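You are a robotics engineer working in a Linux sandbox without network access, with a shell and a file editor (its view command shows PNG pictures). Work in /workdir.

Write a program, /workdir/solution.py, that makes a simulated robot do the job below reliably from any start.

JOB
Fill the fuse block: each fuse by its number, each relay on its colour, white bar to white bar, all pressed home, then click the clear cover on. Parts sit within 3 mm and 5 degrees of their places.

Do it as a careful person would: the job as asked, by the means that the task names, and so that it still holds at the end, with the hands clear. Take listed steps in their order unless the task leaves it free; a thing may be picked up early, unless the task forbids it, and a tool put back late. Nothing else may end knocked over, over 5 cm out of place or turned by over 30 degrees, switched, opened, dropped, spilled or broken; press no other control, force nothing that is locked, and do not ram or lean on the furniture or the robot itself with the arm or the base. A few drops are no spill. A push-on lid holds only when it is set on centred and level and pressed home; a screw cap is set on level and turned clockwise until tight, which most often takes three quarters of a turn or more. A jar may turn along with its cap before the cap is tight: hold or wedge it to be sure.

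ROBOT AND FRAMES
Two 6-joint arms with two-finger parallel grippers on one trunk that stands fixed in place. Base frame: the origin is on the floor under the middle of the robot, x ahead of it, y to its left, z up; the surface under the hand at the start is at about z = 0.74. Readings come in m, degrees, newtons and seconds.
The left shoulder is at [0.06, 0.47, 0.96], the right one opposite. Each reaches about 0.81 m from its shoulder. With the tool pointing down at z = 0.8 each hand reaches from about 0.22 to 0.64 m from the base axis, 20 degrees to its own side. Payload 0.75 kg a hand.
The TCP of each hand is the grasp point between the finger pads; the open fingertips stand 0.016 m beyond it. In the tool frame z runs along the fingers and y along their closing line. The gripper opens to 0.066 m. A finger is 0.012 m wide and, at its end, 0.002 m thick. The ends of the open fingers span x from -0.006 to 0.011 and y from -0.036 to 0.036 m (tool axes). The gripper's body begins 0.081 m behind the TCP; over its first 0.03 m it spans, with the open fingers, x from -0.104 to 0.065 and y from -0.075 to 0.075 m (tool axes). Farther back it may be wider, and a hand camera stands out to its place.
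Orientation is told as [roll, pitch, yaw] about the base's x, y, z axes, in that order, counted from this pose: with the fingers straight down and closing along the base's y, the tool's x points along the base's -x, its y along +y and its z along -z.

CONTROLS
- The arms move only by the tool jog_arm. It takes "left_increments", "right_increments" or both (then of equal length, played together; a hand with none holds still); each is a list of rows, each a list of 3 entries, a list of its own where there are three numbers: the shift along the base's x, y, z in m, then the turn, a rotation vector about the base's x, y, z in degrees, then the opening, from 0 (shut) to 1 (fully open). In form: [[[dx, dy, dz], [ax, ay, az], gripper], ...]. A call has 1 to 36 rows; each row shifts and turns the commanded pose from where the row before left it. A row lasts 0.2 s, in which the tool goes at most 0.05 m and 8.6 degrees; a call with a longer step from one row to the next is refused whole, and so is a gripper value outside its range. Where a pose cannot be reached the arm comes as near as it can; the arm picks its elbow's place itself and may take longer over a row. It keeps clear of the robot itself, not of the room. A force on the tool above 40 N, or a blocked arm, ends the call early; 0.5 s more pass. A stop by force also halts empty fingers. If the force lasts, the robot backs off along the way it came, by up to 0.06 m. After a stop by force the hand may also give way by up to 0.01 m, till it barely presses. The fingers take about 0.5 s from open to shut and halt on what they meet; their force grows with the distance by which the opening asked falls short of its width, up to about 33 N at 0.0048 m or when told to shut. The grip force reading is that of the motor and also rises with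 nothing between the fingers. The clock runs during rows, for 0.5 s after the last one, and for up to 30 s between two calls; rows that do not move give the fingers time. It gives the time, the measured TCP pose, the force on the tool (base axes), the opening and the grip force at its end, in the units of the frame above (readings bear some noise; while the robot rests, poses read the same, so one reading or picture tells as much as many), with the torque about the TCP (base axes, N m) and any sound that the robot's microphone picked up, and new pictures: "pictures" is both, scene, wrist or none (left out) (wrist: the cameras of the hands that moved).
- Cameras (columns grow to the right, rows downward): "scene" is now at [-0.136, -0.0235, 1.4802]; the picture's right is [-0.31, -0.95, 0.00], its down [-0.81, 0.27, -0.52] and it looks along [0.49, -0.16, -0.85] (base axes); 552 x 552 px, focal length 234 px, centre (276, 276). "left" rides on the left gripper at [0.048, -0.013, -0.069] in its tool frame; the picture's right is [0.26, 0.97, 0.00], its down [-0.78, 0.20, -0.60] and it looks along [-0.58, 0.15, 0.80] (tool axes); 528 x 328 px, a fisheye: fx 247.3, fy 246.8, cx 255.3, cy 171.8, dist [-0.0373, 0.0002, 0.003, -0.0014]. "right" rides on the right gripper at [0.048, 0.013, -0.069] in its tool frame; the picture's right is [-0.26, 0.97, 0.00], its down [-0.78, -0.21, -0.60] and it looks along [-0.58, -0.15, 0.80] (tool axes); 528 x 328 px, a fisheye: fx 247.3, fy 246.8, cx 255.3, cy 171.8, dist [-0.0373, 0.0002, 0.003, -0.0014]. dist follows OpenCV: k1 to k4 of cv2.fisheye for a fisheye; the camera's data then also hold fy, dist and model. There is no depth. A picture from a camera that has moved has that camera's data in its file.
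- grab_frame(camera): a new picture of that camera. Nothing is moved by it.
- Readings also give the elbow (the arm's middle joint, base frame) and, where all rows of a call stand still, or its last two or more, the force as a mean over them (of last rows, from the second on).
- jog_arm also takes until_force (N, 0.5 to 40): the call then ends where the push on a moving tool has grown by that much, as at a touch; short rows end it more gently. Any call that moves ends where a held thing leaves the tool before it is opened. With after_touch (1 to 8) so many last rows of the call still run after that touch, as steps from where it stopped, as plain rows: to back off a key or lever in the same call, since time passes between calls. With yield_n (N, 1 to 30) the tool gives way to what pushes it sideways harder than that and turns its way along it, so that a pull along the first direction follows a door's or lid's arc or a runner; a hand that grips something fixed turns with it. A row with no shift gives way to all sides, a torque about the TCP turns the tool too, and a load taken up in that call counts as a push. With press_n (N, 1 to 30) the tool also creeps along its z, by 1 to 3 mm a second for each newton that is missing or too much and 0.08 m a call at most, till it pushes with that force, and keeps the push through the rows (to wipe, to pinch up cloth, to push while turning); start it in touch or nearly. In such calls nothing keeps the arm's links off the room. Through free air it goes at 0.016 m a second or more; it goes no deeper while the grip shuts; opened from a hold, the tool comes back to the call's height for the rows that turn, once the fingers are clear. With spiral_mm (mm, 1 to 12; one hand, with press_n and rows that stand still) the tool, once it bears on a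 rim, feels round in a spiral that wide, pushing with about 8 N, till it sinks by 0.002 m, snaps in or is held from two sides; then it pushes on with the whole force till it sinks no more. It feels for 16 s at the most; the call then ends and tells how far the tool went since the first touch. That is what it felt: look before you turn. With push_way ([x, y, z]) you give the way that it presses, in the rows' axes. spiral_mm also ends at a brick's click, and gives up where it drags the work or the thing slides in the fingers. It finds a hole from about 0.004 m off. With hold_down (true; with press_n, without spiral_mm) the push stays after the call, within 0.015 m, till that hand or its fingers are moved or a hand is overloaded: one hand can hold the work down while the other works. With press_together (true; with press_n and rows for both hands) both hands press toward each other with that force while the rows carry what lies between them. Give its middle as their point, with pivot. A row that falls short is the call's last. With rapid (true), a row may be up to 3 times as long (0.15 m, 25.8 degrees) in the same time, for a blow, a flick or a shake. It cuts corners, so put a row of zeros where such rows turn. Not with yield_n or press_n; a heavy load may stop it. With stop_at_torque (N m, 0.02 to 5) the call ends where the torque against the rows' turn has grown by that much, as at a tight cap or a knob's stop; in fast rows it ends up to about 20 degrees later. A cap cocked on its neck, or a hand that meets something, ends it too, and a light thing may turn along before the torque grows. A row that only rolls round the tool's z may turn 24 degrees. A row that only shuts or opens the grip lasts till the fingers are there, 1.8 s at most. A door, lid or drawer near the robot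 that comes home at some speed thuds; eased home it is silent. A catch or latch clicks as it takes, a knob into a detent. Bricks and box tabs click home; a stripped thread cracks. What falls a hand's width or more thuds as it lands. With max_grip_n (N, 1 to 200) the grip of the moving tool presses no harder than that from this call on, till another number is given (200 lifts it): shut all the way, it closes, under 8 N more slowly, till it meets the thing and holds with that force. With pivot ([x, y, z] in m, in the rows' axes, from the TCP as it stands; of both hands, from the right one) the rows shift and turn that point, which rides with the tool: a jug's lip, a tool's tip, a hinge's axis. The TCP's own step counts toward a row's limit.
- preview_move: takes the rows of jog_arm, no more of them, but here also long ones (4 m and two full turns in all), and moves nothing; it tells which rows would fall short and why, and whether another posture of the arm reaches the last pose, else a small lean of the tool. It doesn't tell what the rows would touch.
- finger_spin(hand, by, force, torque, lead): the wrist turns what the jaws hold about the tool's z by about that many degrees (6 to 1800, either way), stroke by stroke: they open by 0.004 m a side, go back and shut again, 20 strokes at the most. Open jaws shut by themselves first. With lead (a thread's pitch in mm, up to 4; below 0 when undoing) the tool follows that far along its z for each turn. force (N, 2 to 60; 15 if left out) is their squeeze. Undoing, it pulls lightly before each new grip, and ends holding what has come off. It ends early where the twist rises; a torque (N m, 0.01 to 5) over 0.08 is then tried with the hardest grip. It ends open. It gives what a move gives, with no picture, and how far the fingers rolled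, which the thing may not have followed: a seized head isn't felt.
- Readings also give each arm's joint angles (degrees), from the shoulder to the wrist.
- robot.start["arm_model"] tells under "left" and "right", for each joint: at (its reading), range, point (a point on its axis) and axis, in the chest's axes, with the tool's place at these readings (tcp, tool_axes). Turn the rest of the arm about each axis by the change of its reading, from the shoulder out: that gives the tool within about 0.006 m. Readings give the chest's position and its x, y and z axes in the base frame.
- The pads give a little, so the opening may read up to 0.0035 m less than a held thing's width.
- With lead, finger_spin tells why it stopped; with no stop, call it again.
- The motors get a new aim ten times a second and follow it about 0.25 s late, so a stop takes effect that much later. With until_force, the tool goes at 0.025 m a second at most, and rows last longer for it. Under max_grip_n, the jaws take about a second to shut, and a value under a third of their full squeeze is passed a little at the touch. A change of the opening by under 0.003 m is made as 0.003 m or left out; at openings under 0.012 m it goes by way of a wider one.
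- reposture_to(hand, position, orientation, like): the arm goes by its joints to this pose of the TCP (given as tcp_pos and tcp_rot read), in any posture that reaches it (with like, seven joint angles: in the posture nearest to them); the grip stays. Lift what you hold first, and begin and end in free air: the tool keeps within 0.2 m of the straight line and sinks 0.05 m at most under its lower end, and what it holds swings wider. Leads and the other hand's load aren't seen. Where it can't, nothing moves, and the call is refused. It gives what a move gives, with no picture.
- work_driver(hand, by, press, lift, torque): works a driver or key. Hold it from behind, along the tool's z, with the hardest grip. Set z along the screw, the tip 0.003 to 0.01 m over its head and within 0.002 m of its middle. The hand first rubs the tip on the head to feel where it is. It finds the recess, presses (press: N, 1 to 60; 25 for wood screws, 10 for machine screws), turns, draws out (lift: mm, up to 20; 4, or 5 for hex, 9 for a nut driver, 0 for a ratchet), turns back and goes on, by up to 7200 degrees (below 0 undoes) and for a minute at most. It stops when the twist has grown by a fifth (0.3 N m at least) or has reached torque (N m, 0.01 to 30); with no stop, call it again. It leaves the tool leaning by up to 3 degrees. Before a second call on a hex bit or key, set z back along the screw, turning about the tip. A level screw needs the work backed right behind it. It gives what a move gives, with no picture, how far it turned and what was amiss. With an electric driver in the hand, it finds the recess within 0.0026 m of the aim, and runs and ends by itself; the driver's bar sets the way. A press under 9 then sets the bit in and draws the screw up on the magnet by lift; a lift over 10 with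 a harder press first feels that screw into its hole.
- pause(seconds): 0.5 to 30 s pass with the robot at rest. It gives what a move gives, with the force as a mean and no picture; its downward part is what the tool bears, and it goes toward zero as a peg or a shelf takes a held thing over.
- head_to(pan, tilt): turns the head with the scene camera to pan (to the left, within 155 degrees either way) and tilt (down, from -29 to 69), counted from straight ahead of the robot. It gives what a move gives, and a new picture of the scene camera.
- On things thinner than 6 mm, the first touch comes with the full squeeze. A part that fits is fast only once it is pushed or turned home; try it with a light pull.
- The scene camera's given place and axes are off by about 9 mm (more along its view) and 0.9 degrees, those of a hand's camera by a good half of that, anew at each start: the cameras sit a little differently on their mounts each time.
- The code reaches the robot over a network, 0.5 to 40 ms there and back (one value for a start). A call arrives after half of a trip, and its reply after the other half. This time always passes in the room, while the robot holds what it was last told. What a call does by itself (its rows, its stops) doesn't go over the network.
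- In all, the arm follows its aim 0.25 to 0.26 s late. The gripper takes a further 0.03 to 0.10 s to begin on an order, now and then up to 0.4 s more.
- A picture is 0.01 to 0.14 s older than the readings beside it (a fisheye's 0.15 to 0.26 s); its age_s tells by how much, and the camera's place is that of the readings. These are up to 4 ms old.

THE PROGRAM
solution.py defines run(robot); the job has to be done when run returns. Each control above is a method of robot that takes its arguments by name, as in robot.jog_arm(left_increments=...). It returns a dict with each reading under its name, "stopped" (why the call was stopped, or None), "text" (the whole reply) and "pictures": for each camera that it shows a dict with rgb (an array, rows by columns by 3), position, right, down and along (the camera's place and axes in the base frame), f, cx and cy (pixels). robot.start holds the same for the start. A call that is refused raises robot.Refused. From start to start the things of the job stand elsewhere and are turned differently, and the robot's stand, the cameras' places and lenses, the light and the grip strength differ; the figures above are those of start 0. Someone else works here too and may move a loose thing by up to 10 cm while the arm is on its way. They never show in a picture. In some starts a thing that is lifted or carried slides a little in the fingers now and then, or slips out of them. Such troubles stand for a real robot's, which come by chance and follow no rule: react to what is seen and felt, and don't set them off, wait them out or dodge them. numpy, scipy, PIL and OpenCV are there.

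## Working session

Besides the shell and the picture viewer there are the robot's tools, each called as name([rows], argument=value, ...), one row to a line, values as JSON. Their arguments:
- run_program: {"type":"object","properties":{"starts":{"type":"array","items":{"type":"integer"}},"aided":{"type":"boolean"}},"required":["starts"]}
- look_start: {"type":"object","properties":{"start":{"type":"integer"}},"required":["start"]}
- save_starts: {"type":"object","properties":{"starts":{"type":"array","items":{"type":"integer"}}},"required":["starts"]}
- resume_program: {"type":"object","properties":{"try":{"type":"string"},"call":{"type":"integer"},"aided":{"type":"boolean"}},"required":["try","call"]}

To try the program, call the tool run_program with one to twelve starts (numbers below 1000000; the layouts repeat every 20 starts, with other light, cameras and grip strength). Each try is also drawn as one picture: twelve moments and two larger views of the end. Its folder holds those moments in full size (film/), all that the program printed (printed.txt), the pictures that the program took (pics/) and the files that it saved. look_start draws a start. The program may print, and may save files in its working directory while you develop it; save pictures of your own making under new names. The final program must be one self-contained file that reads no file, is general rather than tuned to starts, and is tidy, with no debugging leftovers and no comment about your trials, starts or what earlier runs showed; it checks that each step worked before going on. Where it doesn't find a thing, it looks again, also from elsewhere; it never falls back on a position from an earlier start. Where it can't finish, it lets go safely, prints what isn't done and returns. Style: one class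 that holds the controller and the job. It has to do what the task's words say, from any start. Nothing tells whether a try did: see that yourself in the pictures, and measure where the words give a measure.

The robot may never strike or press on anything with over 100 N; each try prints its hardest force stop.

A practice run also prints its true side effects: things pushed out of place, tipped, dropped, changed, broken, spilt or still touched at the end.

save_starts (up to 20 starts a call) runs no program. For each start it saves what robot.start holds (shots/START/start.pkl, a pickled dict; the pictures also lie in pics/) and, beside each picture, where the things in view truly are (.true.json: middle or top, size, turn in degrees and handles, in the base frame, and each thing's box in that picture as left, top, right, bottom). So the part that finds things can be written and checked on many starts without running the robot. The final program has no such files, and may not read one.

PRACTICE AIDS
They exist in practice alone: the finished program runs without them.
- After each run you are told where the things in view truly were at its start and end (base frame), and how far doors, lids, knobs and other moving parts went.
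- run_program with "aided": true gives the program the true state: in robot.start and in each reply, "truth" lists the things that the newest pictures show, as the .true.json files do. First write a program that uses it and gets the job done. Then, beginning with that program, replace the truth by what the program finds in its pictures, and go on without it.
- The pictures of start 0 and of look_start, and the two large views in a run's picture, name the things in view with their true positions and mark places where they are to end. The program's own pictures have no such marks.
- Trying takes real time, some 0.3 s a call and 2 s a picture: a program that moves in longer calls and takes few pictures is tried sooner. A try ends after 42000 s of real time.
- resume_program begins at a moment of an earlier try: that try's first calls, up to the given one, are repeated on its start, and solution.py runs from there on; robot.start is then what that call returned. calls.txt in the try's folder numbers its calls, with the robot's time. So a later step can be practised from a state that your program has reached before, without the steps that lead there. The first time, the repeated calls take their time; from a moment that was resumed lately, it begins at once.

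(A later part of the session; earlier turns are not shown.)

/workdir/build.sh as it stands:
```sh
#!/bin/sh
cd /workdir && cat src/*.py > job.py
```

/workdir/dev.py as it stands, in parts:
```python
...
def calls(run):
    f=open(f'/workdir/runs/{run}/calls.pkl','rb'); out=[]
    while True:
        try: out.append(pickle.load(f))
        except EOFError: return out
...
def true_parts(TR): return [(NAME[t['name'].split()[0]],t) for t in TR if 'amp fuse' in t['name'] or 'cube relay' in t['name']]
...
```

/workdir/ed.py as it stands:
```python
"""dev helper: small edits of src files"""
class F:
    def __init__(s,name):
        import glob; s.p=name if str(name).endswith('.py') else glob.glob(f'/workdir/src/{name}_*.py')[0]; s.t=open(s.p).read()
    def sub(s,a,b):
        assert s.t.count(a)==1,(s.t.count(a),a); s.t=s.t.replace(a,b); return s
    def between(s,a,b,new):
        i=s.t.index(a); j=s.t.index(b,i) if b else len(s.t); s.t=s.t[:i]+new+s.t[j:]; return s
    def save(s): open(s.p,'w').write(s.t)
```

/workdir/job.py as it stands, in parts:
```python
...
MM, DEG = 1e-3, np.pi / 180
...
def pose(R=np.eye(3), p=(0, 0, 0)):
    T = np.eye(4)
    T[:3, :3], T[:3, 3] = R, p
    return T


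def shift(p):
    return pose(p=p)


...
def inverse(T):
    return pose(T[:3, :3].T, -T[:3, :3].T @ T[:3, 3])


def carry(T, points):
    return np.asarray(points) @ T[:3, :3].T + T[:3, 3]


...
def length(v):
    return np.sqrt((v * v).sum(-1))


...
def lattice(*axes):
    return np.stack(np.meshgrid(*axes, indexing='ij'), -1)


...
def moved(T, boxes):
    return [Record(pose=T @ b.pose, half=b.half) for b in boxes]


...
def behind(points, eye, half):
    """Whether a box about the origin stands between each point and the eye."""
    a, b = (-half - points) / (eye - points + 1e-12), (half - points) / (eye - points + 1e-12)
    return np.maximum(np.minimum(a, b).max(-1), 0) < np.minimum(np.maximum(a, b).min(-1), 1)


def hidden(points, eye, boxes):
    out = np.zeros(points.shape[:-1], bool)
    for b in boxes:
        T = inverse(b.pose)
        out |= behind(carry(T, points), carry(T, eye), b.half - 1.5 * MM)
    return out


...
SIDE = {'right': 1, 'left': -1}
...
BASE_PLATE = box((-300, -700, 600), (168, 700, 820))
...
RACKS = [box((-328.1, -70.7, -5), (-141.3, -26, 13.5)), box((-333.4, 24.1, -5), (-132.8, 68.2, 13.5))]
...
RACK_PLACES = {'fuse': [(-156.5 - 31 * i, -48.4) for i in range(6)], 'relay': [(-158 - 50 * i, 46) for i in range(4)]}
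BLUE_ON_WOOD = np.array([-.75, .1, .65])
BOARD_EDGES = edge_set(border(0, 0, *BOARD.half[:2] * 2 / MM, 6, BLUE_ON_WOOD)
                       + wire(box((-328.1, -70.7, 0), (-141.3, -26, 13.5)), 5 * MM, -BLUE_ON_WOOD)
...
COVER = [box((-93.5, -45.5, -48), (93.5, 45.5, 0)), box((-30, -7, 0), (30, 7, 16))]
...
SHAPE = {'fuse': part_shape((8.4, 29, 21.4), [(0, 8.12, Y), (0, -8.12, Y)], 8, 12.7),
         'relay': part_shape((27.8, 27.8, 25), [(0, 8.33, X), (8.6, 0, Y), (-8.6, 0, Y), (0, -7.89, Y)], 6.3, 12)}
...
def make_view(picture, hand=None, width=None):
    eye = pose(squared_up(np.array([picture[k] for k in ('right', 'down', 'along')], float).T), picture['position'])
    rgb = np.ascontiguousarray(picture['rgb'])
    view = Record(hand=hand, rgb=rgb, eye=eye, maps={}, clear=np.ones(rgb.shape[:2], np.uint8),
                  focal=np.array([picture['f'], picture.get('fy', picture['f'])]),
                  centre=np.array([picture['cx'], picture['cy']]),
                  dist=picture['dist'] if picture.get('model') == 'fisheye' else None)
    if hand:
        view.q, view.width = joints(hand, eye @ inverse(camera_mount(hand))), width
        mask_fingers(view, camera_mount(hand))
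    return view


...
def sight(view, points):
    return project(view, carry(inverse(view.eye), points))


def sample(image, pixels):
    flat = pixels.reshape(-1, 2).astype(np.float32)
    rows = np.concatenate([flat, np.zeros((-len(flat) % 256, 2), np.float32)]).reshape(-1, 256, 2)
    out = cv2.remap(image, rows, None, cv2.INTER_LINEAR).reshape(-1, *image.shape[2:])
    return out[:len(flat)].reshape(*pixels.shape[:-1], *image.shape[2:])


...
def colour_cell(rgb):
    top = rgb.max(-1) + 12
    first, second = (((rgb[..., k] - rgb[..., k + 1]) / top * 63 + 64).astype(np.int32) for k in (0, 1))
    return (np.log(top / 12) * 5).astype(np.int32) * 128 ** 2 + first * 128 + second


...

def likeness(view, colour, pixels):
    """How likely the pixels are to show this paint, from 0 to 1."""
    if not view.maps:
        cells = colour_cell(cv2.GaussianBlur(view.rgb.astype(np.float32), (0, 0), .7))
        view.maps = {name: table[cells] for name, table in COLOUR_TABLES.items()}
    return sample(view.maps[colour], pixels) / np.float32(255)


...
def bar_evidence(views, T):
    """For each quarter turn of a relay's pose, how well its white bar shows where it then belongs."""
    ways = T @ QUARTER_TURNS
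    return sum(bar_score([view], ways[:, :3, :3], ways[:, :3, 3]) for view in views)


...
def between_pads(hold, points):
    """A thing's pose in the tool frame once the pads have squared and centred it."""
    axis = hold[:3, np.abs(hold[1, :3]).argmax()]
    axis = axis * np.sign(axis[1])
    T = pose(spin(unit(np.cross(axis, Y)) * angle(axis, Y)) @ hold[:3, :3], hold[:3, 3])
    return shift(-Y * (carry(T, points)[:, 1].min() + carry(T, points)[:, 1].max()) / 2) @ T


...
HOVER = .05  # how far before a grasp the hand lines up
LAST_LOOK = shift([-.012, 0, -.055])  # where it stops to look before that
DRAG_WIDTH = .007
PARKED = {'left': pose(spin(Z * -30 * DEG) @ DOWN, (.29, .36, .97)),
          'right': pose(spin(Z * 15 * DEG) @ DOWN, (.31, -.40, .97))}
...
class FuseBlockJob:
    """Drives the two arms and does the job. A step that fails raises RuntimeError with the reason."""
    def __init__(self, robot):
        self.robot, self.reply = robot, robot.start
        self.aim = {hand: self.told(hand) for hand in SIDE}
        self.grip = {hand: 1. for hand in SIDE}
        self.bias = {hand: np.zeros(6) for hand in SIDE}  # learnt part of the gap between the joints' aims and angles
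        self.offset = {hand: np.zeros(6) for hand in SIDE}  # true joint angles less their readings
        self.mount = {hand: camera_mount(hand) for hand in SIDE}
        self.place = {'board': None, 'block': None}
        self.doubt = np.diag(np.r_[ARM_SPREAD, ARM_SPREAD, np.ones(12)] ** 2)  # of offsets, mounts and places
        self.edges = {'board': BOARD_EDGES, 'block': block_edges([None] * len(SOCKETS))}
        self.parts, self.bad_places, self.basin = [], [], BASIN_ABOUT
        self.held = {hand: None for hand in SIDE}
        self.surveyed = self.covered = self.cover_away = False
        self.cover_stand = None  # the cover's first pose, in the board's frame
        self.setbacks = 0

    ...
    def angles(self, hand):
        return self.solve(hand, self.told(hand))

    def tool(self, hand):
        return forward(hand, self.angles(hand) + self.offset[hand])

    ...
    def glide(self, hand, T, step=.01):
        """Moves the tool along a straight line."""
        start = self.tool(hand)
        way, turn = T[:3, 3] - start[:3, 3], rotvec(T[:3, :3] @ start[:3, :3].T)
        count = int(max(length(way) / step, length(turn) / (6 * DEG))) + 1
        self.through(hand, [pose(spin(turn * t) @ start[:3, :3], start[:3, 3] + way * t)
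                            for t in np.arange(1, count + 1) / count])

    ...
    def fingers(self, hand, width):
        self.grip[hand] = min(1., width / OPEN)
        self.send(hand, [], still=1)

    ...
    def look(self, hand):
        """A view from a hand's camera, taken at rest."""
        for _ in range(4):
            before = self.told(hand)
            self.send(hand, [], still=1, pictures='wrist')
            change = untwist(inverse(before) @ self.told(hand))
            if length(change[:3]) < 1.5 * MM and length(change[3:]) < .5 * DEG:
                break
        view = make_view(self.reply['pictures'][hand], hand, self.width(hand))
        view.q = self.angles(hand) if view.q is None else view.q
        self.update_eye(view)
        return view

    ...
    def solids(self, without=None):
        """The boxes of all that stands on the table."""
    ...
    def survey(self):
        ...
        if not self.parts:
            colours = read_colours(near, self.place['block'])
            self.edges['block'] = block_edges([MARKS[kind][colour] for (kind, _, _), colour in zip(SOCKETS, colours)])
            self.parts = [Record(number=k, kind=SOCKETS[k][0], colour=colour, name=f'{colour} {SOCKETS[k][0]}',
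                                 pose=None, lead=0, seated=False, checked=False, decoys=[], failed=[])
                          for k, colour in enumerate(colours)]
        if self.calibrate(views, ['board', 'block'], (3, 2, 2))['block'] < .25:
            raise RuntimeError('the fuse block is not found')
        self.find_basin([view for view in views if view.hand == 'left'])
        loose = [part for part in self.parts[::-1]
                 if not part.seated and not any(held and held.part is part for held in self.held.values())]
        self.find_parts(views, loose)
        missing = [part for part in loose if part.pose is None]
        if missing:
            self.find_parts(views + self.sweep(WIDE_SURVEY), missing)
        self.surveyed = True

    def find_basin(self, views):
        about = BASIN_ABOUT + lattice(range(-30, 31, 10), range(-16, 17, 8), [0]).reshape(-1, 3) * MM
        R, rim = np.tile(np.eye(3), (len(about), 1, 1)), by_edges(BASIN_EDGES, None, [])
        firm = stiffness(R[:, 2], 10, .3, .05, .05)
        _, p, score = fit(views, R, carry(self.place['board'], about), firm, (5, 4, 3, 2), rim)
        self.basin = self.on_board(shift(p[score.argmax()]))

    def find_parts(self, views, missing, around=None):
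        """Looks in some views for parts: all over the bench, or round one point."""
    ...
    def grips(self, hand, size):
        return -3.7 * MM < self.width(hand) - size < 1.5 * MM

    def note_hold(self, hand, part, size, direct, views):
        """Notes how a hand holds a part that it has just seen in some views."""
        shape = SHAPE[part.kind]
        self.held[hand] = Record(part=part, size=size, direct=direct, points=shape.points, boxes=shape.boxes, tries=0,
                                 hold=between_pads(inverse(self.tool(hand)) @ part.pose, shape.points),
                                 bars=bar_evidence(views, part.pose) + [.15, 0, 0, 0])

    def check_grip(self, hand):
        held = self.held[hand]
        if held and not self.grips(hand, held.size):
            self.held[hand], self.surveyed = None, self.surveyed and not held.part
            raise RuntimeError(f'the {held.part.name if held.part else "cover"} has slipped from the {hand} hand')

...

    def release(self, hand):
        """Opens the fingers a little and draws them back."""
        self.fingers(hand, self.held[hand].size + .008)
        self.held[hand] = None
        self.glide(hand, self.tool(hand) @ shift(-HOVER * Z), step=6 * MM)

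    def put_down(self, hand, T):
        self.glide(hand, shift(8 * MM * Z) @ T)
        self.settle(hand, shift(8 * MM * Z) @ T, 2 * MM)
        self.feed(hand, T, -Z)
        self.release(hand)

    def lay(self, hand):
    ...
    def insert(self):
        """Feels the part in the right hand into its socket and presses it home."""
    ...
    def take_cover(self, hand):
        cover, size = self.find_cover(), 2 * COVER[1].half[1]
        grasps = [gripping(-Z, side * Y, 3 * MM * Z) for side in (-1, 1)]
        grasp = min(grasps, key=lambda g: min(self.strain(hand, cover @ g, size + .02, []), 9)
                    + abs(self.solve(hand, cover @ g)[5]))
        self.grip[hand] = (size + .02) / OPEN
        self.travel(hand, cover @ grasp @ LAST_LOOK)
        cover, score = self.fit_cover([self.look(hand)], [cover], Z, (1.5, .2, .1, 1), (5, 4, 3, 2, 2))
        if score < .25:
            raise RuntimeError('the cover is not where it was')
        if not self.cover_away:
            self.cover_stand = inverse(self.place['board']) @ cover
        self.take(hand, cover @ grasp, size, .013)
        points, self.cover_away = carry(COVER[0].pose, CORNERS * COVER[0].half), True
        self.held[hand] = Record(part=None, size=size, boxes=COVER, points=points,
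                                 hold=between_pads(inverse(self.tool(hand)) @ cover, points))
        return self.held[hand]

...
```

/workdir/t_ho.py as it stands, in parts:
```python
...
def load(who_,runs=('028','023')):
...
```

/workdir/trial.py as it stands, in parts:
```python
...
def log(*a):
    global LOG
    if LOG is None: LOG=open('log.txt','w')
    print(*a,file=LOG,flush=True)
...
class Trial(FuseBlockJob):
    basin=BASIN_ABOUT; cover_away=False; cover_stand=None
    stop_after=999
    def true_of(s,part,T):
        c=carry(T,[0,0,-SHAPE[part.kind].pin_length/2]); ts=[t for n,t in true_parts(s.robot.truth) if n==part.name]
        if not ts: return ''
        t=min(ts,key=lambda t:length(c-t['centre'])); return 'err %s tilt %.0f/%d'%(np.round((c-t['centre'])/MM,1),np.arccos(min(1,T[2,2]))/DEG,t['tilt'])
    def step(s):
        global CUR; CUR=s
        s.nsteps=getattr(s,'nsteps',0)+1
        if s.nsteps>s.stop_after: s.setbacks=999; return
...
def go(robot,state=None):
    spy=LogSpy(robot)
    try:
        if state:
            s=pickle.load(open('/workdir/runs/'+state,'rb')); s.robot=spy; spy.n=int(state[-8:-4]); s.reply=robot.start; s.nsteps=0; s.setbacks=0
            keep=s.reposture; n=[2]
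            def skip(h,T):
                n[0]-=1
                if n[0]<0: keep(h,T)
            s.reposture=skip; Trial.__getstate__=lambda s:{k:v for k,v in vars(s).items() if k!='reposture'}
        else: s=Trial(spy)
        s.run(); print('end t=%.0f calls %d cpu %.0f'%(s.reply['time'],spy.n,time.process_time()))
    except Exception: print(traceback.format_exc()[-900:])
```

View /workdir/v/m.png

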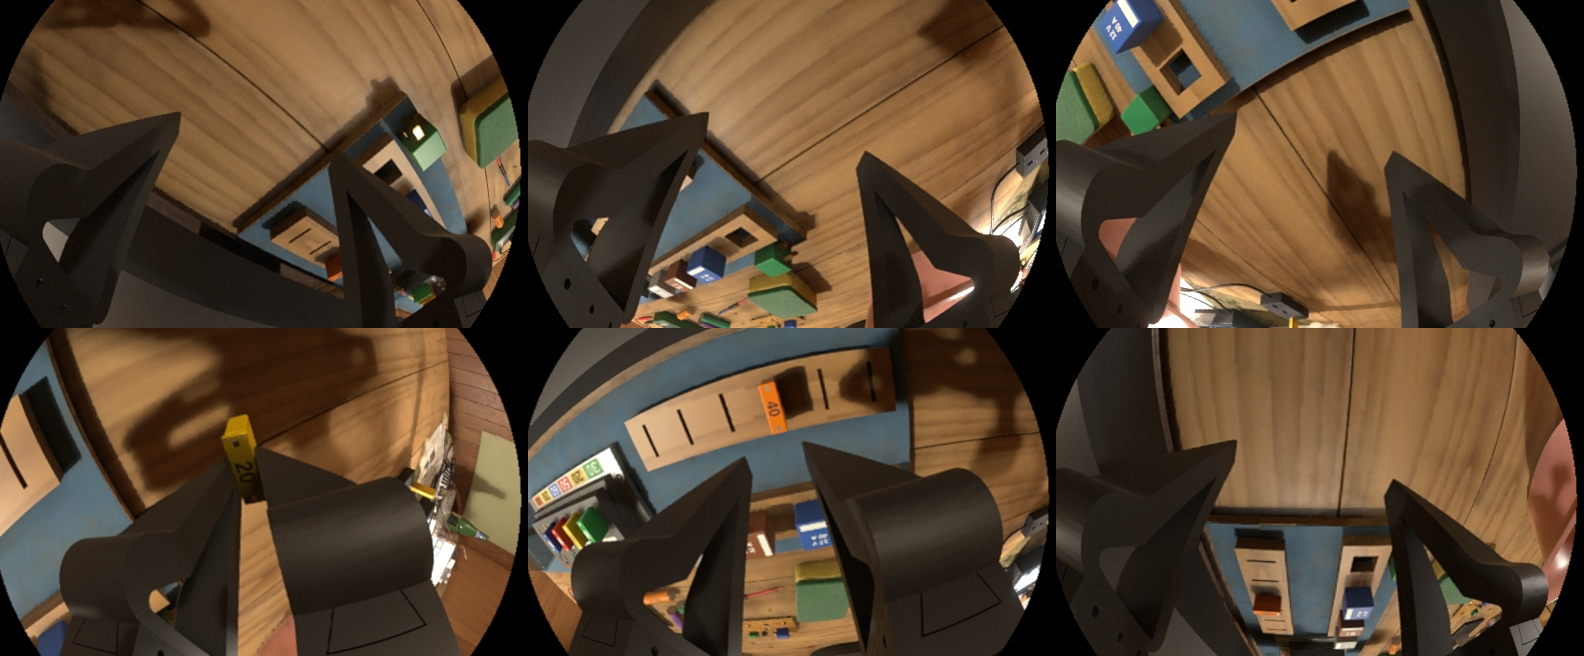

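View /workdir/v/n.png

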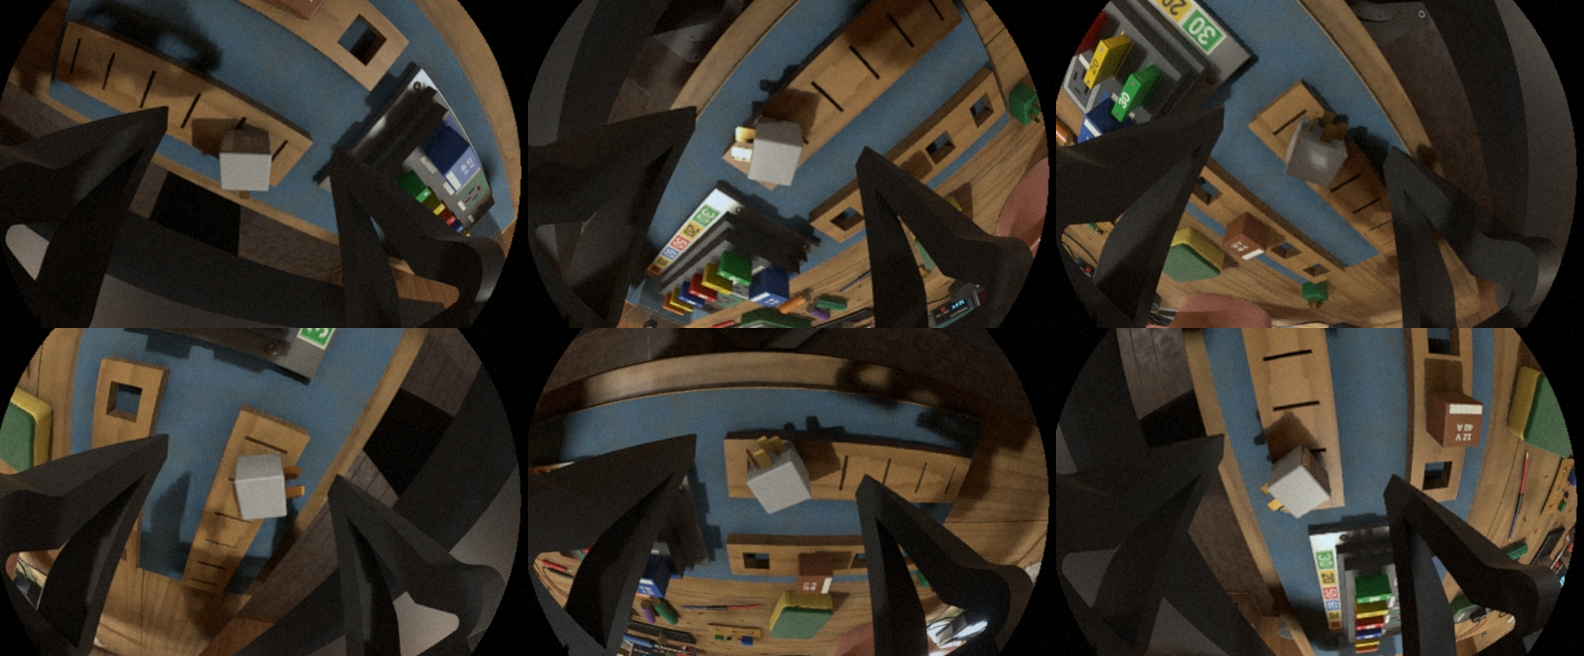

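```bash
cd /workdir && python3 - <<'EOF'
import pickle,numpy as np,trial,dev
from job import *
np.set_printoptions(suppress=True,precision=1,linewidth=170)
C=dev.calls('033_start162') if hasattr(dev,'calls') else None
for i in range(318,346):
    name,kw,r=C[i]
    if 'right_increments' in kw: print(i+1,len(kw['right_increments']),np.array(r['right_tcp_pos'])*1000,r['right_tcp_rot'],'w %.1f'%(r['right_grip_width']*1000),r['right_gripper_force'],r['right_contact_force'])
s=pickle.load(open('runs/033_start162/st_0316.pkl','rb')); h=s.held['right']; print(h.hold[:3,:3],h.hold[:3,3]*1000)
t=[t for t in pickle.load(open('runs/033_start162/finds/0339.pkl','rb'))[3] if 'twenty' in t['name']]; print(t)
EOF
grep -n "twenty" runs/033_start162/printed.txt | head -3; ls runs/033_start162/film | head -20
```

```text
319 23 [284.5 183.  807. ] [37.4, 3.0, -3.6] w 7.1 32.6 [0.8, 4.0, 3.5]
320 1 [284.7 182.2 806.1] [37.4, 3.2, -3.5] w 7.1 32.5 [0.0, 3.4, 2.3]
321 3 [288.8 180.1 780.8] [37.3, 3.0, -3.5] w 7.1 32.6 [0.2, 1.5, 3.2]
322 1 [287.1 180.9 781.2] [37.3, 3.1, -4.0] w 7.1 32.7 [5.8, 12.3, -6.1]
323 1 [287.9 183.3 781.8] [38.1, 2.7, -3.8] w 7.1 33.1 [-3.3, -6.6, 4.1]
324 1 [286.1 181.1 776.4] [37.3, 3.1, -3.6] w 7.1 33.2 [-5.0, -7.7, 4.5]
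325 1 [287.3 182.3 775.1] [37.7, 2.9, -3.8] w 7.1 32.6 [-0.5, -1.2, 3.5]
326 1 [287.1 180.9 772.8] [37.1, 2.7, -3.3] w 16.1 0.0 [-4.6, -12.5, 3.5]
327 9 [288.3 151.7 814.8] [36.9, 2.7, -3.4] w 16.1 0.0 [7.6, 16.7, -5.7]
328 19 [ 310.5 -395.6  968.7] [2.4, -1.2, 10.6] w 16.1 0.0 [6.2, 3.3, -0.2]
345 16 [244.4  42.1 843.2] [1.8, 1.9, -2.9] w 23.2 0.2 [-4.9, -13.8, 0.3]
346 1 [244.5  42.2 843.2] [1.8, 1.9, -2.9] w 23.2 0.0 [-5.3, -14.1, 0.5]
[[-0. -1. -0.]
 [-1.  0.  0.]
 [-0.  0. -1.]] [ 4.  0. 16.]
[{'name': 'twenty amp fuse', 'centre': [0.274, -0.164, 0.791], 'size': [0.009, 0.029, 0.034], 'yaw': -89.0, 'tilt': 0, 'foot_top_z': [0.774, 0.808]}, {'name': 'twenty amp fuse', 'centre': [0.306, -0.406, 0.948], 'size': [0.009, 0.029, 0.034], 'yaw': -75.0, 'tilt': 0, 'foot_top_z': [0.931, 0.965]}]
00_0s.png
01_94s.png
02_155s.png
03_326s.png
04_605s.png
05_912s.png
06_1071s.png
07_1393s.png
08_1815s.png
09_2248s.png
10_2415s.png
11_2611s.png
```

```bash
cd /workdir && python3 - <<'EOF'
from ed import F
f=F(6)
f.between("    def release(self, hand):","    def put_down(",'''    def release(self, hand):
        """Opens the fingers a little, draws them back and feels whether the thing has stayed behind."""
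        held = self.held[hand]
        self.fingers(hand, held.size + held.spare)
        self.held[hand] = None
        self.glide(hand, self.tool(hand) @ shift(-HOVER * Z), step=6 * MM)
        self.fingers(hand, 0)
        if self.grips(hand, held.size):
            self.held[hand], held.spare = held, held.spare + .01
            raise RuntimeError(f'the {held.name} has stayed in the {hand} hand')

''')
f.sub("""        self.held[hand] = Record(part=part, size=size, direct=direct, points=shape.points, boxes=shape.boxes, tries=0,
                                 hold=between_pads(inverse(self.tool(hand)) @ part.pose, shape.points),
                                 bars=bar_evidence(views, part.pose) + [.15, 0, 0, 0])
""","""        self.held[hand] = Record(part=part, name=part.name, size=size, spare=SPARE, points=shape.points,
                                 boxes=shape.boxes, direct=direct, tries=0,
                                 hold=between_pads(inverse(self.tool(hand)) @ part.pose, shape.points),
                                 bars=bar_evidence(views, part.pose) + [.15, 0, 0, 0])
""")
f.sub("""f'the {held.part.name if held.part else "cover"} has slipped""","""f'the {held.name} has slipped""")
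f.sub("Record(part=None, size=size, boxes=COVER, points=points,","Record(part=None, name='cover', size=size, spare=SPARE, points=points, boxes=COVER,").save()
F(5).sub("DRAG_WIDTH = .007\n","SPARE = .008  # how far the fingers open to let a thing go\nDRAG_WIDTH = .007\n").save()
s=open('trial.py').read()
s=s.replace("            keep=s.reposture;","            for h in s.held.values():\n                if h and not hasattr(h,'spare'): h.spare=SPARE; h.name=h.part.name\n            keep=s.reposture;")
open('trial.py','w').write(s)
EOF
./build.sh; cat > solution.py <<'EOF'
import sys; sys.path.insert(0,'/workdir')
import trial
def run(robot):
    trial.Trial.stop_after=5
    trial.go(robot,'033_start162/st_0316.pkl')
EOF
cat > t_wb.py <<'EOF'
import pickle,glob,trial,os,sys
from job import *
np.set_printoptions(suppress=True,precision=2,linewidth=170)
def med(views,pts,boxes):
    out=[]
    for v in views:
        px=sight(v,pts); ok=(sample(v.clear,px)*~hidden(pts,v.eye[:3,3],boxes)>0)&(length(pts-v.eye[:3,3])<.3)
        if ok.sum()>5: out.append(np.median(sample(v.rgb,px)[ok],0))
    return np.array(out)
rows=[]
for run in sorted(glob.glob('runs/02[389]_start*')+glob.glob('runs/033_start*')):
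    try:
        f=sorted(glob.glob(run+'/finds/*.pkl'))[0]; views=pickle.load(open(f,'rb'))[0]; s=pickle.load(open(sorted(glob.glob(run+'/st_*.pkl'))[1],'rb'))
    except Exception as e: continue
    B=s.place['board']; sol=s.solids()+[BASE_PLATE]
    blue=carry(B,lattice(range(-330,-120,8),(-88,-10,0,10,84),[0]).reshape(-1,3)*MM); wood=carry(B,lattice(range(-320,-145,6),(-67,-30,28,64),[13.5]).reshape(-1,3)*MM)
    g=[p for p in s.parts if p.name=='grey relay'][0]
    for hand in SIDE:
        V=[v for v in views if v.hand==hand]; b,w=med(V,blue,sol),med(V,wood,sol)
        if g.pose is None: continue
        k=np.abs(g.pose[2,:3]).argmax(); top=g.pose[:3,3]+Z*.0135+lattice(range(-6,7,3),range(-6,7,3),[0]).reshape(-1,3)*MM; gr=med(V,top,[BASE_PLATE])
        def ch(c): l=np.log(c+4.); return np.r_[np.median(l[:,0]-l[:,1]),np.median(l[:,2]-l[:,1]),np.median(l[:,1])] if len(c) else np.full(3,np.nan)
        rows.append((run[-3:],hand[0],*ch(b),*ch(w),*ch(gr)))
A=np.array([r[2:] for r in rows]); pickle.dump(rows,open('/tmp/wb.pkl','wb'))
print('n',len(A),'cols: blue r-g b-g g | wood | grey'); print('mean',np.nanmean(A,0)); print('sd  ',np.nanstd(A,0)); print('min ',np.nanmin(A,0)); print('max ',np.nanmax(A,0))
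M=A[~np.isnan(A).any(1)]; print('grey-blue sd',(M[:,6:]-M[:,:3]).std(0),'grey-wood sd',(M[:,6:]-M[:,3:6]).std(0),'grey-both',(M[:,6:]-M[:,3:6]/2-M[:,:3]/2).std(0),'blue-wood',(M[:,:3]-M[:,3:6]).std(0))
for r in rows:
    if r[0]=='171': print(r[:2],np.array(r[2:]))
EOF
python3 t_wb.py
```

```text
n 96 cols: blue r-g b-g g | wood | grey
mean [-0.14  0.03  4.61  0.33 -0.48  4.72  0.07 -0.12  5.25]
sd   [0.03 0.03 0.14 0.05 0.09 0.21 0.03 0.03 0.12]
min  [-0.2  -0.04  4.16  0.24 -0.65  3.95  0.   -0.18  4.79]
max  [-0.06  0.12  4.93  0.45 -0.32  5.17  0.17 -0.04  5.47]
grey-blue sd [0.02 0.01 0.13] grey-wood sd [0.04 0.09 0.16] grey-both [0.02 0.04 0.11] blue-wood [0.04 0.09 0.2 ]
('171', 'r') [-0.14  0.04  4.65  0.4  -0.57  4.49  0.08 -0.1   5.26]
('171', 'l') [-0.2   0.09  4.46  0.24 -0.33  4.67  0.01 -0.06  5.04]
```

resume_program(try="runs/033_start162", call=316, aided=true)

```text
start 162: the program ran to its end; ended at 651 s after 64 calls; force stops 0; side effects: none; picture: runs/034_start162/film.png
truly, at the start (base frame, m): fuse block middle [0.288, -0.208, 0.769], turned -90.0 degrees; blue cube relay middle [0.328, 0.05, 0.772], turned -90.0 degrees; grey cube relay middle [0.329, -0.05, 0.772], turned -90.0 degrees; green cube relay middle [0.367, 0.111, 0.766], turned -138.0 degrees; brown cube relay middle [0.328, 0.0, 0.772], turned -180.0 degrees; thirty amp fuse middle [0.384, 0.193, 0.744], turned -176.0 degrees; twenty amp fuse middle [0.234, 0.011, 0.771], turned -90.0 degrees; fifty amp fuse middle [0.234, -0.02, 0.771], turned -90.0 degrees; sixty amp fuse middle [0.233, 0.104, 0.771], turned -90.0 degrees; twenty amp fuse middle [0.254, -0.059, 0.771], turned 41.0 degrees; forty amp fuse middle [0.234, 0.042, 0.771],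 turned -90.0 degrees; clear fuse cover middle [0.286, -0.445, 0.784], turned -90.0 degrees; sponge middle [0.465, 0.04, 0.756]; blue work board middle [0.284, -0.208, 0.753], turned -90.0 degrees; multimeter knob middle [0.491, -0.3, 0.776], turned to 0.0 degrees (shut 0.0, open 120.0); lithium cell middle [0.452, -0.2, 0.749], turned -78.0 degrees
truly, at the end (base frame, m): fuse block middle [0.287, -0.209, 0.769], turned -89.0 degrees; blue cube relay middle [0.327, 0.05, 0.772], turned -89.0 degrees; grey cube relay middle [0.328, -0.05, 0.772], turned -89.0 degrees; green cube relay middle [0.366, 0.11, 0.766], turned -137.0 degrees; brown cube relay middle [0.327, 0.0, 0.772], turned -179.0 degrees; thirty amp fuse middle [0.274, -0.134, 0.791], turned 91.0 degrees; twenty amp fuse middle [0.274, -0.164, 0.791], turned -89.0 degrees; fifty amp fuse middle [0.275, -0.194, 0.791], turned -89.0 degrees; sixty amp fuse middle [0.275, -0.224, 0.791], turned 91.0 degrees; twenty amp fuse middle [0.278, 0.242, 0.744], turned -89.0 degrees; forty amp fuse middle [0.233, 0.041, 0.771], turned -89.0 degrees; clear fuse cover middle [0.286, -0.446, 0.784], turned -89.0 degrees; red test probe middle [0.45, -0.41, 0.745], turned -90.0 degrees; memory stick middle [0.465, 0.468, 0.775], turned -90.0 degrees; black test probe middle [0.474, -0.41, 0.745], turned -90.0 degrees; multimeter knob middle [0.491, -0.3, 0.776], turned to 0.0 degrees (shut 0.0, open 120.0)
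truly, parts that move: multimeter knob turns from 0 (shut) to 120 (open) degrees: 0 at the start, 0 to 0 on the way, 0 at the end
Setback: the yellow fuse has stayed in the right hand.
Setback: the yellow fuse has stayed in the right hand.
Not in place: yellow fuse, orange fuse, blue relay, grey relay, green relay, brown relay, cover
end t=651 calls 380 cpu 6
```

```bash
cd /workdir; cut -c1-170 runs/034_start162/log.txt | head -40; python3 - <<'EOF'
import pickle,numpy as np,trial,dev
np.set_printoptions(suppress=True,precision=1,linewidth=170)
C=dev.calls('034_start162')
for i,(name,kw,r) in enumerate(C[:45]):
    if 'right_increments' in kw: print(i+317,len(kw['right_increments']),np.array(r['right_tcp_pos'])*1000,r['right_tcp_rot'],'w %.1f'%(r['right_grip_width']*1000),r['right_gripper_force'])
EOF
```

```text
lay 316 t=534 right
   refit 319 check_hold sc 0.61 [-0.1 -0.3 -0.4] [ 0.  0. -0.] err [-8.9  1.3 -1.6] tilt 36/36 was [-8.6  1.  -1.3] t 35/36
   feed 323 n2 [-0.7  0.1 -0.5] [ 0.1 -0.2  0. ]
!! 326 RuntimeError('the yellow fuse has stayed in the right hand')
lay 329 t=555 right
   refit 331 check_hold sc 0.64 [0.  0.  0.3] [0.1 0.  0. ] err [-7.7  0.2 -1.5] tilt 36/36 was [-7.6  0.4 -1.8] t 36/36
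   feed 334 n2 [0.3 0.2 0.7] [-0.3  0.2 -0. ]
!! 337 RuntimeError('the yellow fuse has stayed in the right hand')
lay 340 t=568 right
   refit 342 check_hold sc 0.74 [-0.1  0.3 -0.5] [ 0.  0. -0.] err [-8.5  0.9 -2. ] tilt 36/36 was [-8.1  0.6 -1.6] t 36/36
   feed 345 n2 [-0.8 -0.5 -1.8] [ 0.3 -0.3 -0.1]
inspect 348 t=582 yellow fuse
   found yellow fuse [239. -36. 770.] lead 0.58 err [-7.5 -0.5 -0.2] tilt 90/88
  plan yellow fuse [239. -36. 770.] lead 0.58 err [-7.5 -0.5 -0.2] tilt 90/88 l LAY c9.9 lean20 sz29+15 roll0 bite8
pick 354 t=600 yellow fuse
   refit 358 pick sc 0.81 [ 0.  -0.  -0.7] [ 0.9 -0.1  0. ] err [-8.2 -0.4 -0.2] tilt 90/88 was [-7.5 -0.5 -0.2] t 90/88
   feed 364 n3 [ 0.3 -0.1 -0.7] [-0.1  0.  -0. ]
   take 365 [-0.1  0.2 -0.4] [-0.1 -0.1 -0.1] w 27.8 F [ 2.2 -3.9  4.7]
   feed 368 n3 [ 0.3 -1.1  0.9] [ 0.2 -0.1  0.1]
   refit 370 check_hold sc 0.61 [ 0.3 -0.1  0.3] [-0.  -0.1  0. ] err [-7.7 -0.4 -0.5] tilt 90/88 was [-8.  -0.2 -0.2] t 90/88
lay 370 t=629 left
   refit 373 check_hold sc 0.75 [ 0.1 -0.   0. ] [-0.  -0.2  0. ] err [-8.3  1.  -1.2] tilt 90/89 was [-8.3  1.  -1. ] t 90/89
   feed 376 n2 [-0.  -0.1 -0.2] [-0.2  0.2 -0.3]
319 23 [284.5 181.9 805. ] [37.1, 3.2, -3.5] w 7.1 33.1
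320 1 [284.5 181.8 804.7] [37.1, 3.2, -3.5] w 7.1 32.4
321 3 [288.7 178.8 778.4] [36.8, 3.3, -3.9] w 7.1 32.9
322 1 [288.5 181.3 782.7] [37.7, 2.9, -3.9] w 7.1 33.4
323 1 [287.4 182.5 780.5] [37.7, 3.0, -3.7] w 7.1 32.7
324 1 [287.8 181.3 775.5] [37.5, 2.9, -3.8] w 7.1 33.3
325 1 [287.1 180.5 773.7] [37.3, 3.0, -3.7] w 16.1 0.1
326 9 [287.9 150.7 816.7] [37.4, 2.9, -3.8] w 16.1 0.1
327 1 [288.7 150.2 816.9] [37.6, 2.8, -4.1] w 7.1 32.8
328 2 [288.  150.3 869.6] [37.2, 2.9, -3.9] w 7.1 33.4
331 13 [302.7 147.7 803. ] [36.2, 3.9, -32.6] w 7.1 33.2
332 1 [302.7 147.7 802.8] [36.2, 3.9, -32.6] w 7.1 33.2
333 3 [304.5 149.1 780.4] [36.4, 3.7, -32.9] w 7.1 32.6
334 1 [305.1 150.3 777.8] [36.8, 3.8, -32.9] w 7.1 32.8
335 1 [304.9 150.1 773. ] [36.9, 4.0, -33.0] w 7.1 33.2
336 1 [304.5 149.5 771.7] [36.7, 4.0, -33.1] w 26.0 0.1
337 9 [290.1 123.1 812. ] [36.7, 3.9, -33.0] w 26.0 0.0
338 1 [289.9 122.2 811.2] [36.4, 3.9, -33.1] w 7.1 33.2
339 2 [289.  121.7 869.5] [36.0, 4.0, -33.5] w 7.1 32.7
342 26 [243.8 -27.4 832. ] [36.9, 0.0, 85.8] w 7.1 33.1
343 1 [243.5 -27.8 831.6] [37.0, 0.1, 85.8] w 7.1 33.4
344 3 [242.8 -27.7 805.4] [37.2, 0.4, 85.9] w 7.1 32.6
345 1 [245.1 -24.8 802.9] [36.5, -0.5, 85.6] w 7.1 32.8
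346 1 [245.  -25.4 800.1] [36.6, -0.4, 85.8] w 7.1 33.2
347 1 [243.6 -27.4 797.7] [36.9, 0.2, 86.0] w 36.1 0.0
348 9 [273.2 -28.  838. ] [36.9, 0.0, 86.3] w 36.1 0.0
349 1 [273.3 -28.  838.1] [36.9, 0.0, 86.3] w 0.0 24.9
350 30 [230.   -5.5 835.4] [-0.8, 2.0, -70.8] w 65.8 0.1
351 1 [229.9  -5.6 835.2] [-0.9, 2.0, -70.8] w 65.8 0.0
352 18 [194.3 -52.1 862.6] [2.5, 0.0, 43.7] w 65.8 0.0
353 1 [194.3 -52.2 862.6] [2.5, 0.0, 43.7] w 65.8 0.0
354 21 [248.3 -54.6 836.1] [-0.7, -2.3, 144.0] w 65.8 0.2
355 1 [248.2 -54.7 835.9] [-0.7, -2.3, 144.0] w 65.8 0.0
356 26 [ 312.6 -397.   968.9] [2.4, -0.9, 10.7] w 65.8 0.2
```

```bash
cd /workdir && cat t_all.py | head -30; python3 - <<'EOF'
from ed import F
f=F(3)
f.sub("view = Record(hand=hand, rgb=rgb, eye=eye, maps={}, clear=","view = Record(hand=hand, rgb=rgb, eye=eye, gains=1, maps={}, clear=")
f.sub("""def likeness(view, colour, pixels):""",'''def colour_gains(views, board):
    """Gains for a camera's red, green and blue that make the board round the racks look its usual blue."""
    points, tints = carry(board, lattice(range(-330, -120, 8), (-88, -10, 0, 10, 84), [0]).reshape(-1, 3) * MM), []
    for view in views:
        pixels, eye = sight(view, points), view.eye[:3, 3]
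        seen = (sample(view.clear, pixels) > 0) & ~hidden(points, eye, moved(board, RACKS) + [BASE_PLATE])
        level = np.log(sample(view.rgb, pixels)[seen & (length(points - eye) < .3)] + 4.)
        tints += list(level - level[:, 1:2])
    return np.exp(np.clip(BOARD_TINT - np.median(tints, 0), -.12, .12)) if len(tints) > 30 else 1


def likeness(view, colour, pixels):''')
f.sub("cells = colour_cell(cv2.GaussianBlur(view.rgb.astype(np.float32), (0, 0), .7))","cells = colour_cell(cv2.GaussianBlur(np.minimum(view.rgb * view.gains, 255).astype(np.float32), (0, 0), .7))").save()
F(2).sub("BLUE_ON_WOOD = np.array([-.75, .1, .65])\n","BLUE_ON_WOOD, BOARD_TINT = np.array([-.75, .1, .65]), np.array([-.14, 0, .03])  # logarithms of red, green and blue\n").save()
f=F(5)
f.sub("        self.place = {'board'","        self.gains = {hand: 1 for hand in SIDE}  # the cameras' white balance\n        self.place = {'board'")
f.sub("""        view.q = self.angles(hand) if view.q is None else view.q
""","""        view.q, view.gains = self.angles(hand) if view.q is None else view.q, self.gains[hand]
""")
f.sub("""        self.find_basin([view""","""        self.gains = {hand: colour_gains([v for v in views if v.hand == hand], self.place['board']) for hand in SIDE}
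        for view in views:
            view.gains = self.gains[view.hand]
        self.find_basin([view""").save()
s=open('trial.py').read()
s=s.replace("cover_stand=None\n","cover_stand=None; gains={'left':1,'right':1}\n",1); open('trial.py','w').write(s)
EOF
./build.sh; cat > t_wb2.py <<'EOF'
"""re-runs saved part searches with and without white balance"""
import pickle,glob,trial,os,sys,job as J
from job import *
from dev import *
from trial import true_parts
scores=[]
_fp=J.fit_part
def fp(*a):
    r=_fp(*a); scores.append((a[1].number,r[0],r[1])); return r
J.fit_part=fp
out=[]
for run in sorted(glob.glob('runs/02[89]_start*')+glob.glob('runs/033_start*'))[int(sys.argv[1])::2]:
    fs=sorted(glob.glob(run+'/finds/*.pkl')); sts=sorted(glob.glob(run+'/st_*.pkl'))
    views=pickle.load(open(fs[0],'rb'))[0]; s=pickle.load(open(sts[1],'rb'))
    gains={h:colour_gains([v for v in views if v.hand==h],s.place['board']) for h in SIDE}
    for n,f in enumerate(fs[:12]):
        views,nums,around,truth=pickle.load(open(f,'rb'))
        if around is None and n: continue
        st=sts[1] if n==0 else [x for x in sts if int(x[-8:-4])<int(f[-8:-4])][-1]; res={}
        for mode in sys.argv[2].split(','):
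            s=pickle.load(open(st,'rb')); scores.clear()
            for v in views: v.maps={}; v.gains=1 if mode=='off' else gains[v.hand]
            parts=[s.parts[k] for k in nums]
            for p in parts: p.decoys=[]
            FuseBlockJob.find_parts(s,views,parts,around)
            for p in parts:
                sc=max([c for k,T,c in scores if k==p.number and (p.pose is None or T is p.pose)],default=0); e=t=np.nan
                ts=[t for nm,t in true_parts(truth) if nm==p.name]
                if p.pose is not None and ts:
                    c=carry(p.pose,[0,0,-SHAPE[p.kind].pin_length/2]); tt=min(ts,key=lambda t:length(c-t['centre'])); e=length(c-tt['centre'])/MM; t=abs(np.arccos(min(1,p.pose[2,2]))/DEG-tt['tilt'])
                out.append((run[-3:],f[-8:-4],p.name,mode,p.pose is not None,sc,p.lead,e,t))
    pickle.dump(out,open('/tmp/wb2_%s.pkl'%sys.argv[1],'wb'))
EOF
(OMP_NUM_THREADS=1 nohup python3 t_wb2.py 0 off,on > /tmp/a.txt 2>&1 &  OMP_NUM_THREADS=1 nohup python3 t_wb2.py 1 off,on > /tmp/b.txt 2>&1; wait); tail -3 /tmp/a.txt /tmp/b.txt
```

```text
"""plans of all parts in all layouts, old module against new"""
import pickle,sys,glob,trial,importlib,numpy as np
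import job as J
from multiprocessing import Pool
import job_v4 as old
runs={}
for d in sorted(glob.glob('runs/02[238]_start*')): runs[int(d.split('start')[1])%20]=d
def d(g,p):
    return 'NONE' if g is None else '%s %s c%.1f lean%.0f sz%.0f+%.0f roll%d'%(g.hand[0],'direct' if g.serves==g.hand else 'LAY',g.cost,J.angle(-(p.pose@g.tool)[:3,2],J.Z)/J.DEG,g.size*1000,(g.opening-g.size)*1000,g.roll)
def one(l):
    f=sorted(glob.glob(runs[l]+'/st_*.pkl'))[1]; s=pickle.load(open(f,'rb')); s.bad_places=[]; out=[]
    a=object.__new__(J.FuseBlockJob); a.__dict__=vars(s); b=object.__new__(old.FuseBlockJob); b.__dict__=vars(s)
    for p in s.parts:
        if p.pose is None: out.append('%d %s not found'%(l,p.name)); continue
        p.failed=[]; x,y=d(a.plan(p),p),d(b.plan(p),p)
        if x!=y or x=='NONE': out.append('%d %s %s new %s | old %s'%(l,p.name,np.round(a.on_board(p.pose)*1000),x,y))
        p.seated=True
    return out
if __name__=='__main__':
    for o in Pool(6).imap(one,sorted(runs)): 
        for x in o: print(x)tail: option used in invalid context -- 3
```

```bash
cd /workdir && cat /tmp/a.txt /tmp/b.txt | tail -5; cat > t_wb3.py <<'EOF'
import pickle,numpy as np,collections
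R=pickle.load(open('/tmp/wb2_0.pkl','rb'))+pickle.load(open('/tmp/wb2_1.pkl','rb'))
G=collections.defaultdict(list)
for r in R: G[r[2],r[3]].append(r)
for k in sorted(G):
    g=G[k]; ok=[r for r in g if r[4] and r[7]<20]; sc=np.array([r[5] for r in ok])
    print('%-13s %-3s n%d none %d wrong %d tilt>8 %d  sc p2/10/50 %s lead<.1 %d'%(*k,len(g),sum(not r[4] for r in g),sum(r[4] and r[7]>=20 for r in g),sum(r[8]>8 for r in ok),np.round(np.percentile(sc,[2,10,50]),2),sum(r[6]<.1 for r in ok)))
for r in R:
    if r[3]!='off' and (not r[4] or r[7]>=20 or r[8]>8 or r[5]<.62): print(r[:5],np.round(r[5:],2))
EOF
python3 t_wb3.py
```

```text
blue fuse     off n90 none 0 wrong 0 tilt>8 0  sc p2/10/50 [0.71 0.77 1.02] lead<.1 4
blue fuse     on  n90 none 0 wrong 0 tilt>8 1  sc p2/10/50 [0.73 0.81 1.03] lead<.1 4
blue relay    off n67 none 0 wrong 0 tilt>8 0  sc p2/10/50 [0.91 0.93 1.03] lead<.1 0
blue relay    on  n67 none 0 wrong 0 tilt>8 0  sc p2/10/50 [0.91 0.95 1.03] lead<.1 0
brown relay   off n56 none 0 wrong 0 tilt>8 0  sc p2/10/50 [0.78 0.81 0.9 ] lead<.1 1
brown relay   on  n56 none 0 wrong 0 tilt>8 0  sc p2/10/50 [0.77 0.82 0.89] lead<.1 0
green fuse    off n90 none 0 wrong 0 tilt>8 2  sc p2/10/50 [0.66 0.71 1.01] lead<.1 4
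green fuse    on  n90 none 0 wrong 0 tilt>8 0  sc p2/10/50 [0.66 0.74 1.02] lead<.1 2
green relay   off n89 none 1 wrong 0 tilt>8 0  sc p2/10/50 [0.78 0.85 1.09] lead<.1 0
green relay   on  n89 none 1 wrong 0 tilt>8 0  sc p2/10/50 [0.81 0.88 1.1 ] lead<.1 1
grey relay    off n80 none 3 wrong 0 tilt>8 1  sc p2/10/50 [0.79 0.92 1.07] lead<.1 1
grey relay    on  n80 none 0 wrong 0 tilt>8 1  sc p2/10/50 [0.89 0.95 1.09] lead<.1 2
orange fuse   off n59 none 0 wrong 0 tilt>8 0  sc p2/10/50 [0.62 0.73 0.85] lead<.1 0
orange fuse   on  n59 none 0 wrong 0 tilt>8 0  sc p2/10/50 [0.64 0.73 0.85] lead<.1 0
red fuse      off n43 none 0 wrong 0 tilt>8 0  sc p2/10/50 [0.72 0.77 0.83] lead<.1 0
red fuse      on  n43 none 0 wrong 0 tilt>8 0  sc p2/10/50 [0.74 0.77 0.83] lead<.1 0
yellow fuse   off n96 none 3 wrong 1 tilt>8 0  sc p2/10/50 [0.67 0.71 0.81] lead<.1 0
yellow fuse   on  n96 none 3 wrong 1 tilt>8 0  sc p2/10/50 [0.67 0.71 0.81] lead<.1 0
('161', '0184', 'blue fuse', 'on', True) [0.99 0.41 7.2  8.1 ]
('171', '0034', 'green fuse', 'on', True) [0.57 0.15 4.85 0.12]
('127', '0034', 'yellow fuse', 'on', True) [8.100e-01 1.800e-01 6.024e+01 4.000e-02]
('151', '0034', 'green fuse', 'on', True) [0.57 0.16 6.1  0.18]
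('154', '0550', 'green relay', 'on', False) [0.51 0.28  nan  nan]
('162', '0333', 'yellow fuse', 'on', False) [0.14 0.17  nan  nan]
('162', '0339', 'yellow fuse', 'on', False) [0.14 0.17  nan  nan]
('162', '0649', 'yellow fuse', 'on', False) [0.35 0.3   nan  nan]
('164', '0477', 'grey relay', 'on', True) [ 0.69  0.34  5.7  11.57]
```

```bash
cd /workdir && grep -n -A4 "inspect 54" runs/029_start154/log.txt | cut -c1-150 | head; python3 - <<'EOF'
import pickle,glob,cv2,numpy as np,trial
from job import *
views,nums,around,truth=pickle.load(open('runs/029_start154/finds/0550.pkl','rb')); print(around,[t for t in truth if 'green cube' in t['name']])
cv2.imwrite('v/m.png',np.hstack([v.rgb[:,:,::-1] for v in views[:3]]))
EOF
```

```text
261:inspect 542 t=864 green relay
262-   found green relay NONE
263-   found green relay [473. 275. 754.] lead 0.29 err [ 2.4 -0.5  0.8] tilt 94/90
264-  plan green relay [473. 275. 754.] lead 0.29 err [ 2.4 -0.5  0.8] tilt 94/90 l LAY c9.5 lean34 sz28+9 roll0 bite12
265-pick 556 t=904 green relay
[0.4 0.2 0.8] [{'name': 'green cube relay', 'centre': [0.474, 0.281, 0.754], 'size': [0.028, 0.028, 0.037], 'yaw': 45.0, 'tilt': 90, 'foot_top_z': [0.74, 0.768]}]
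```

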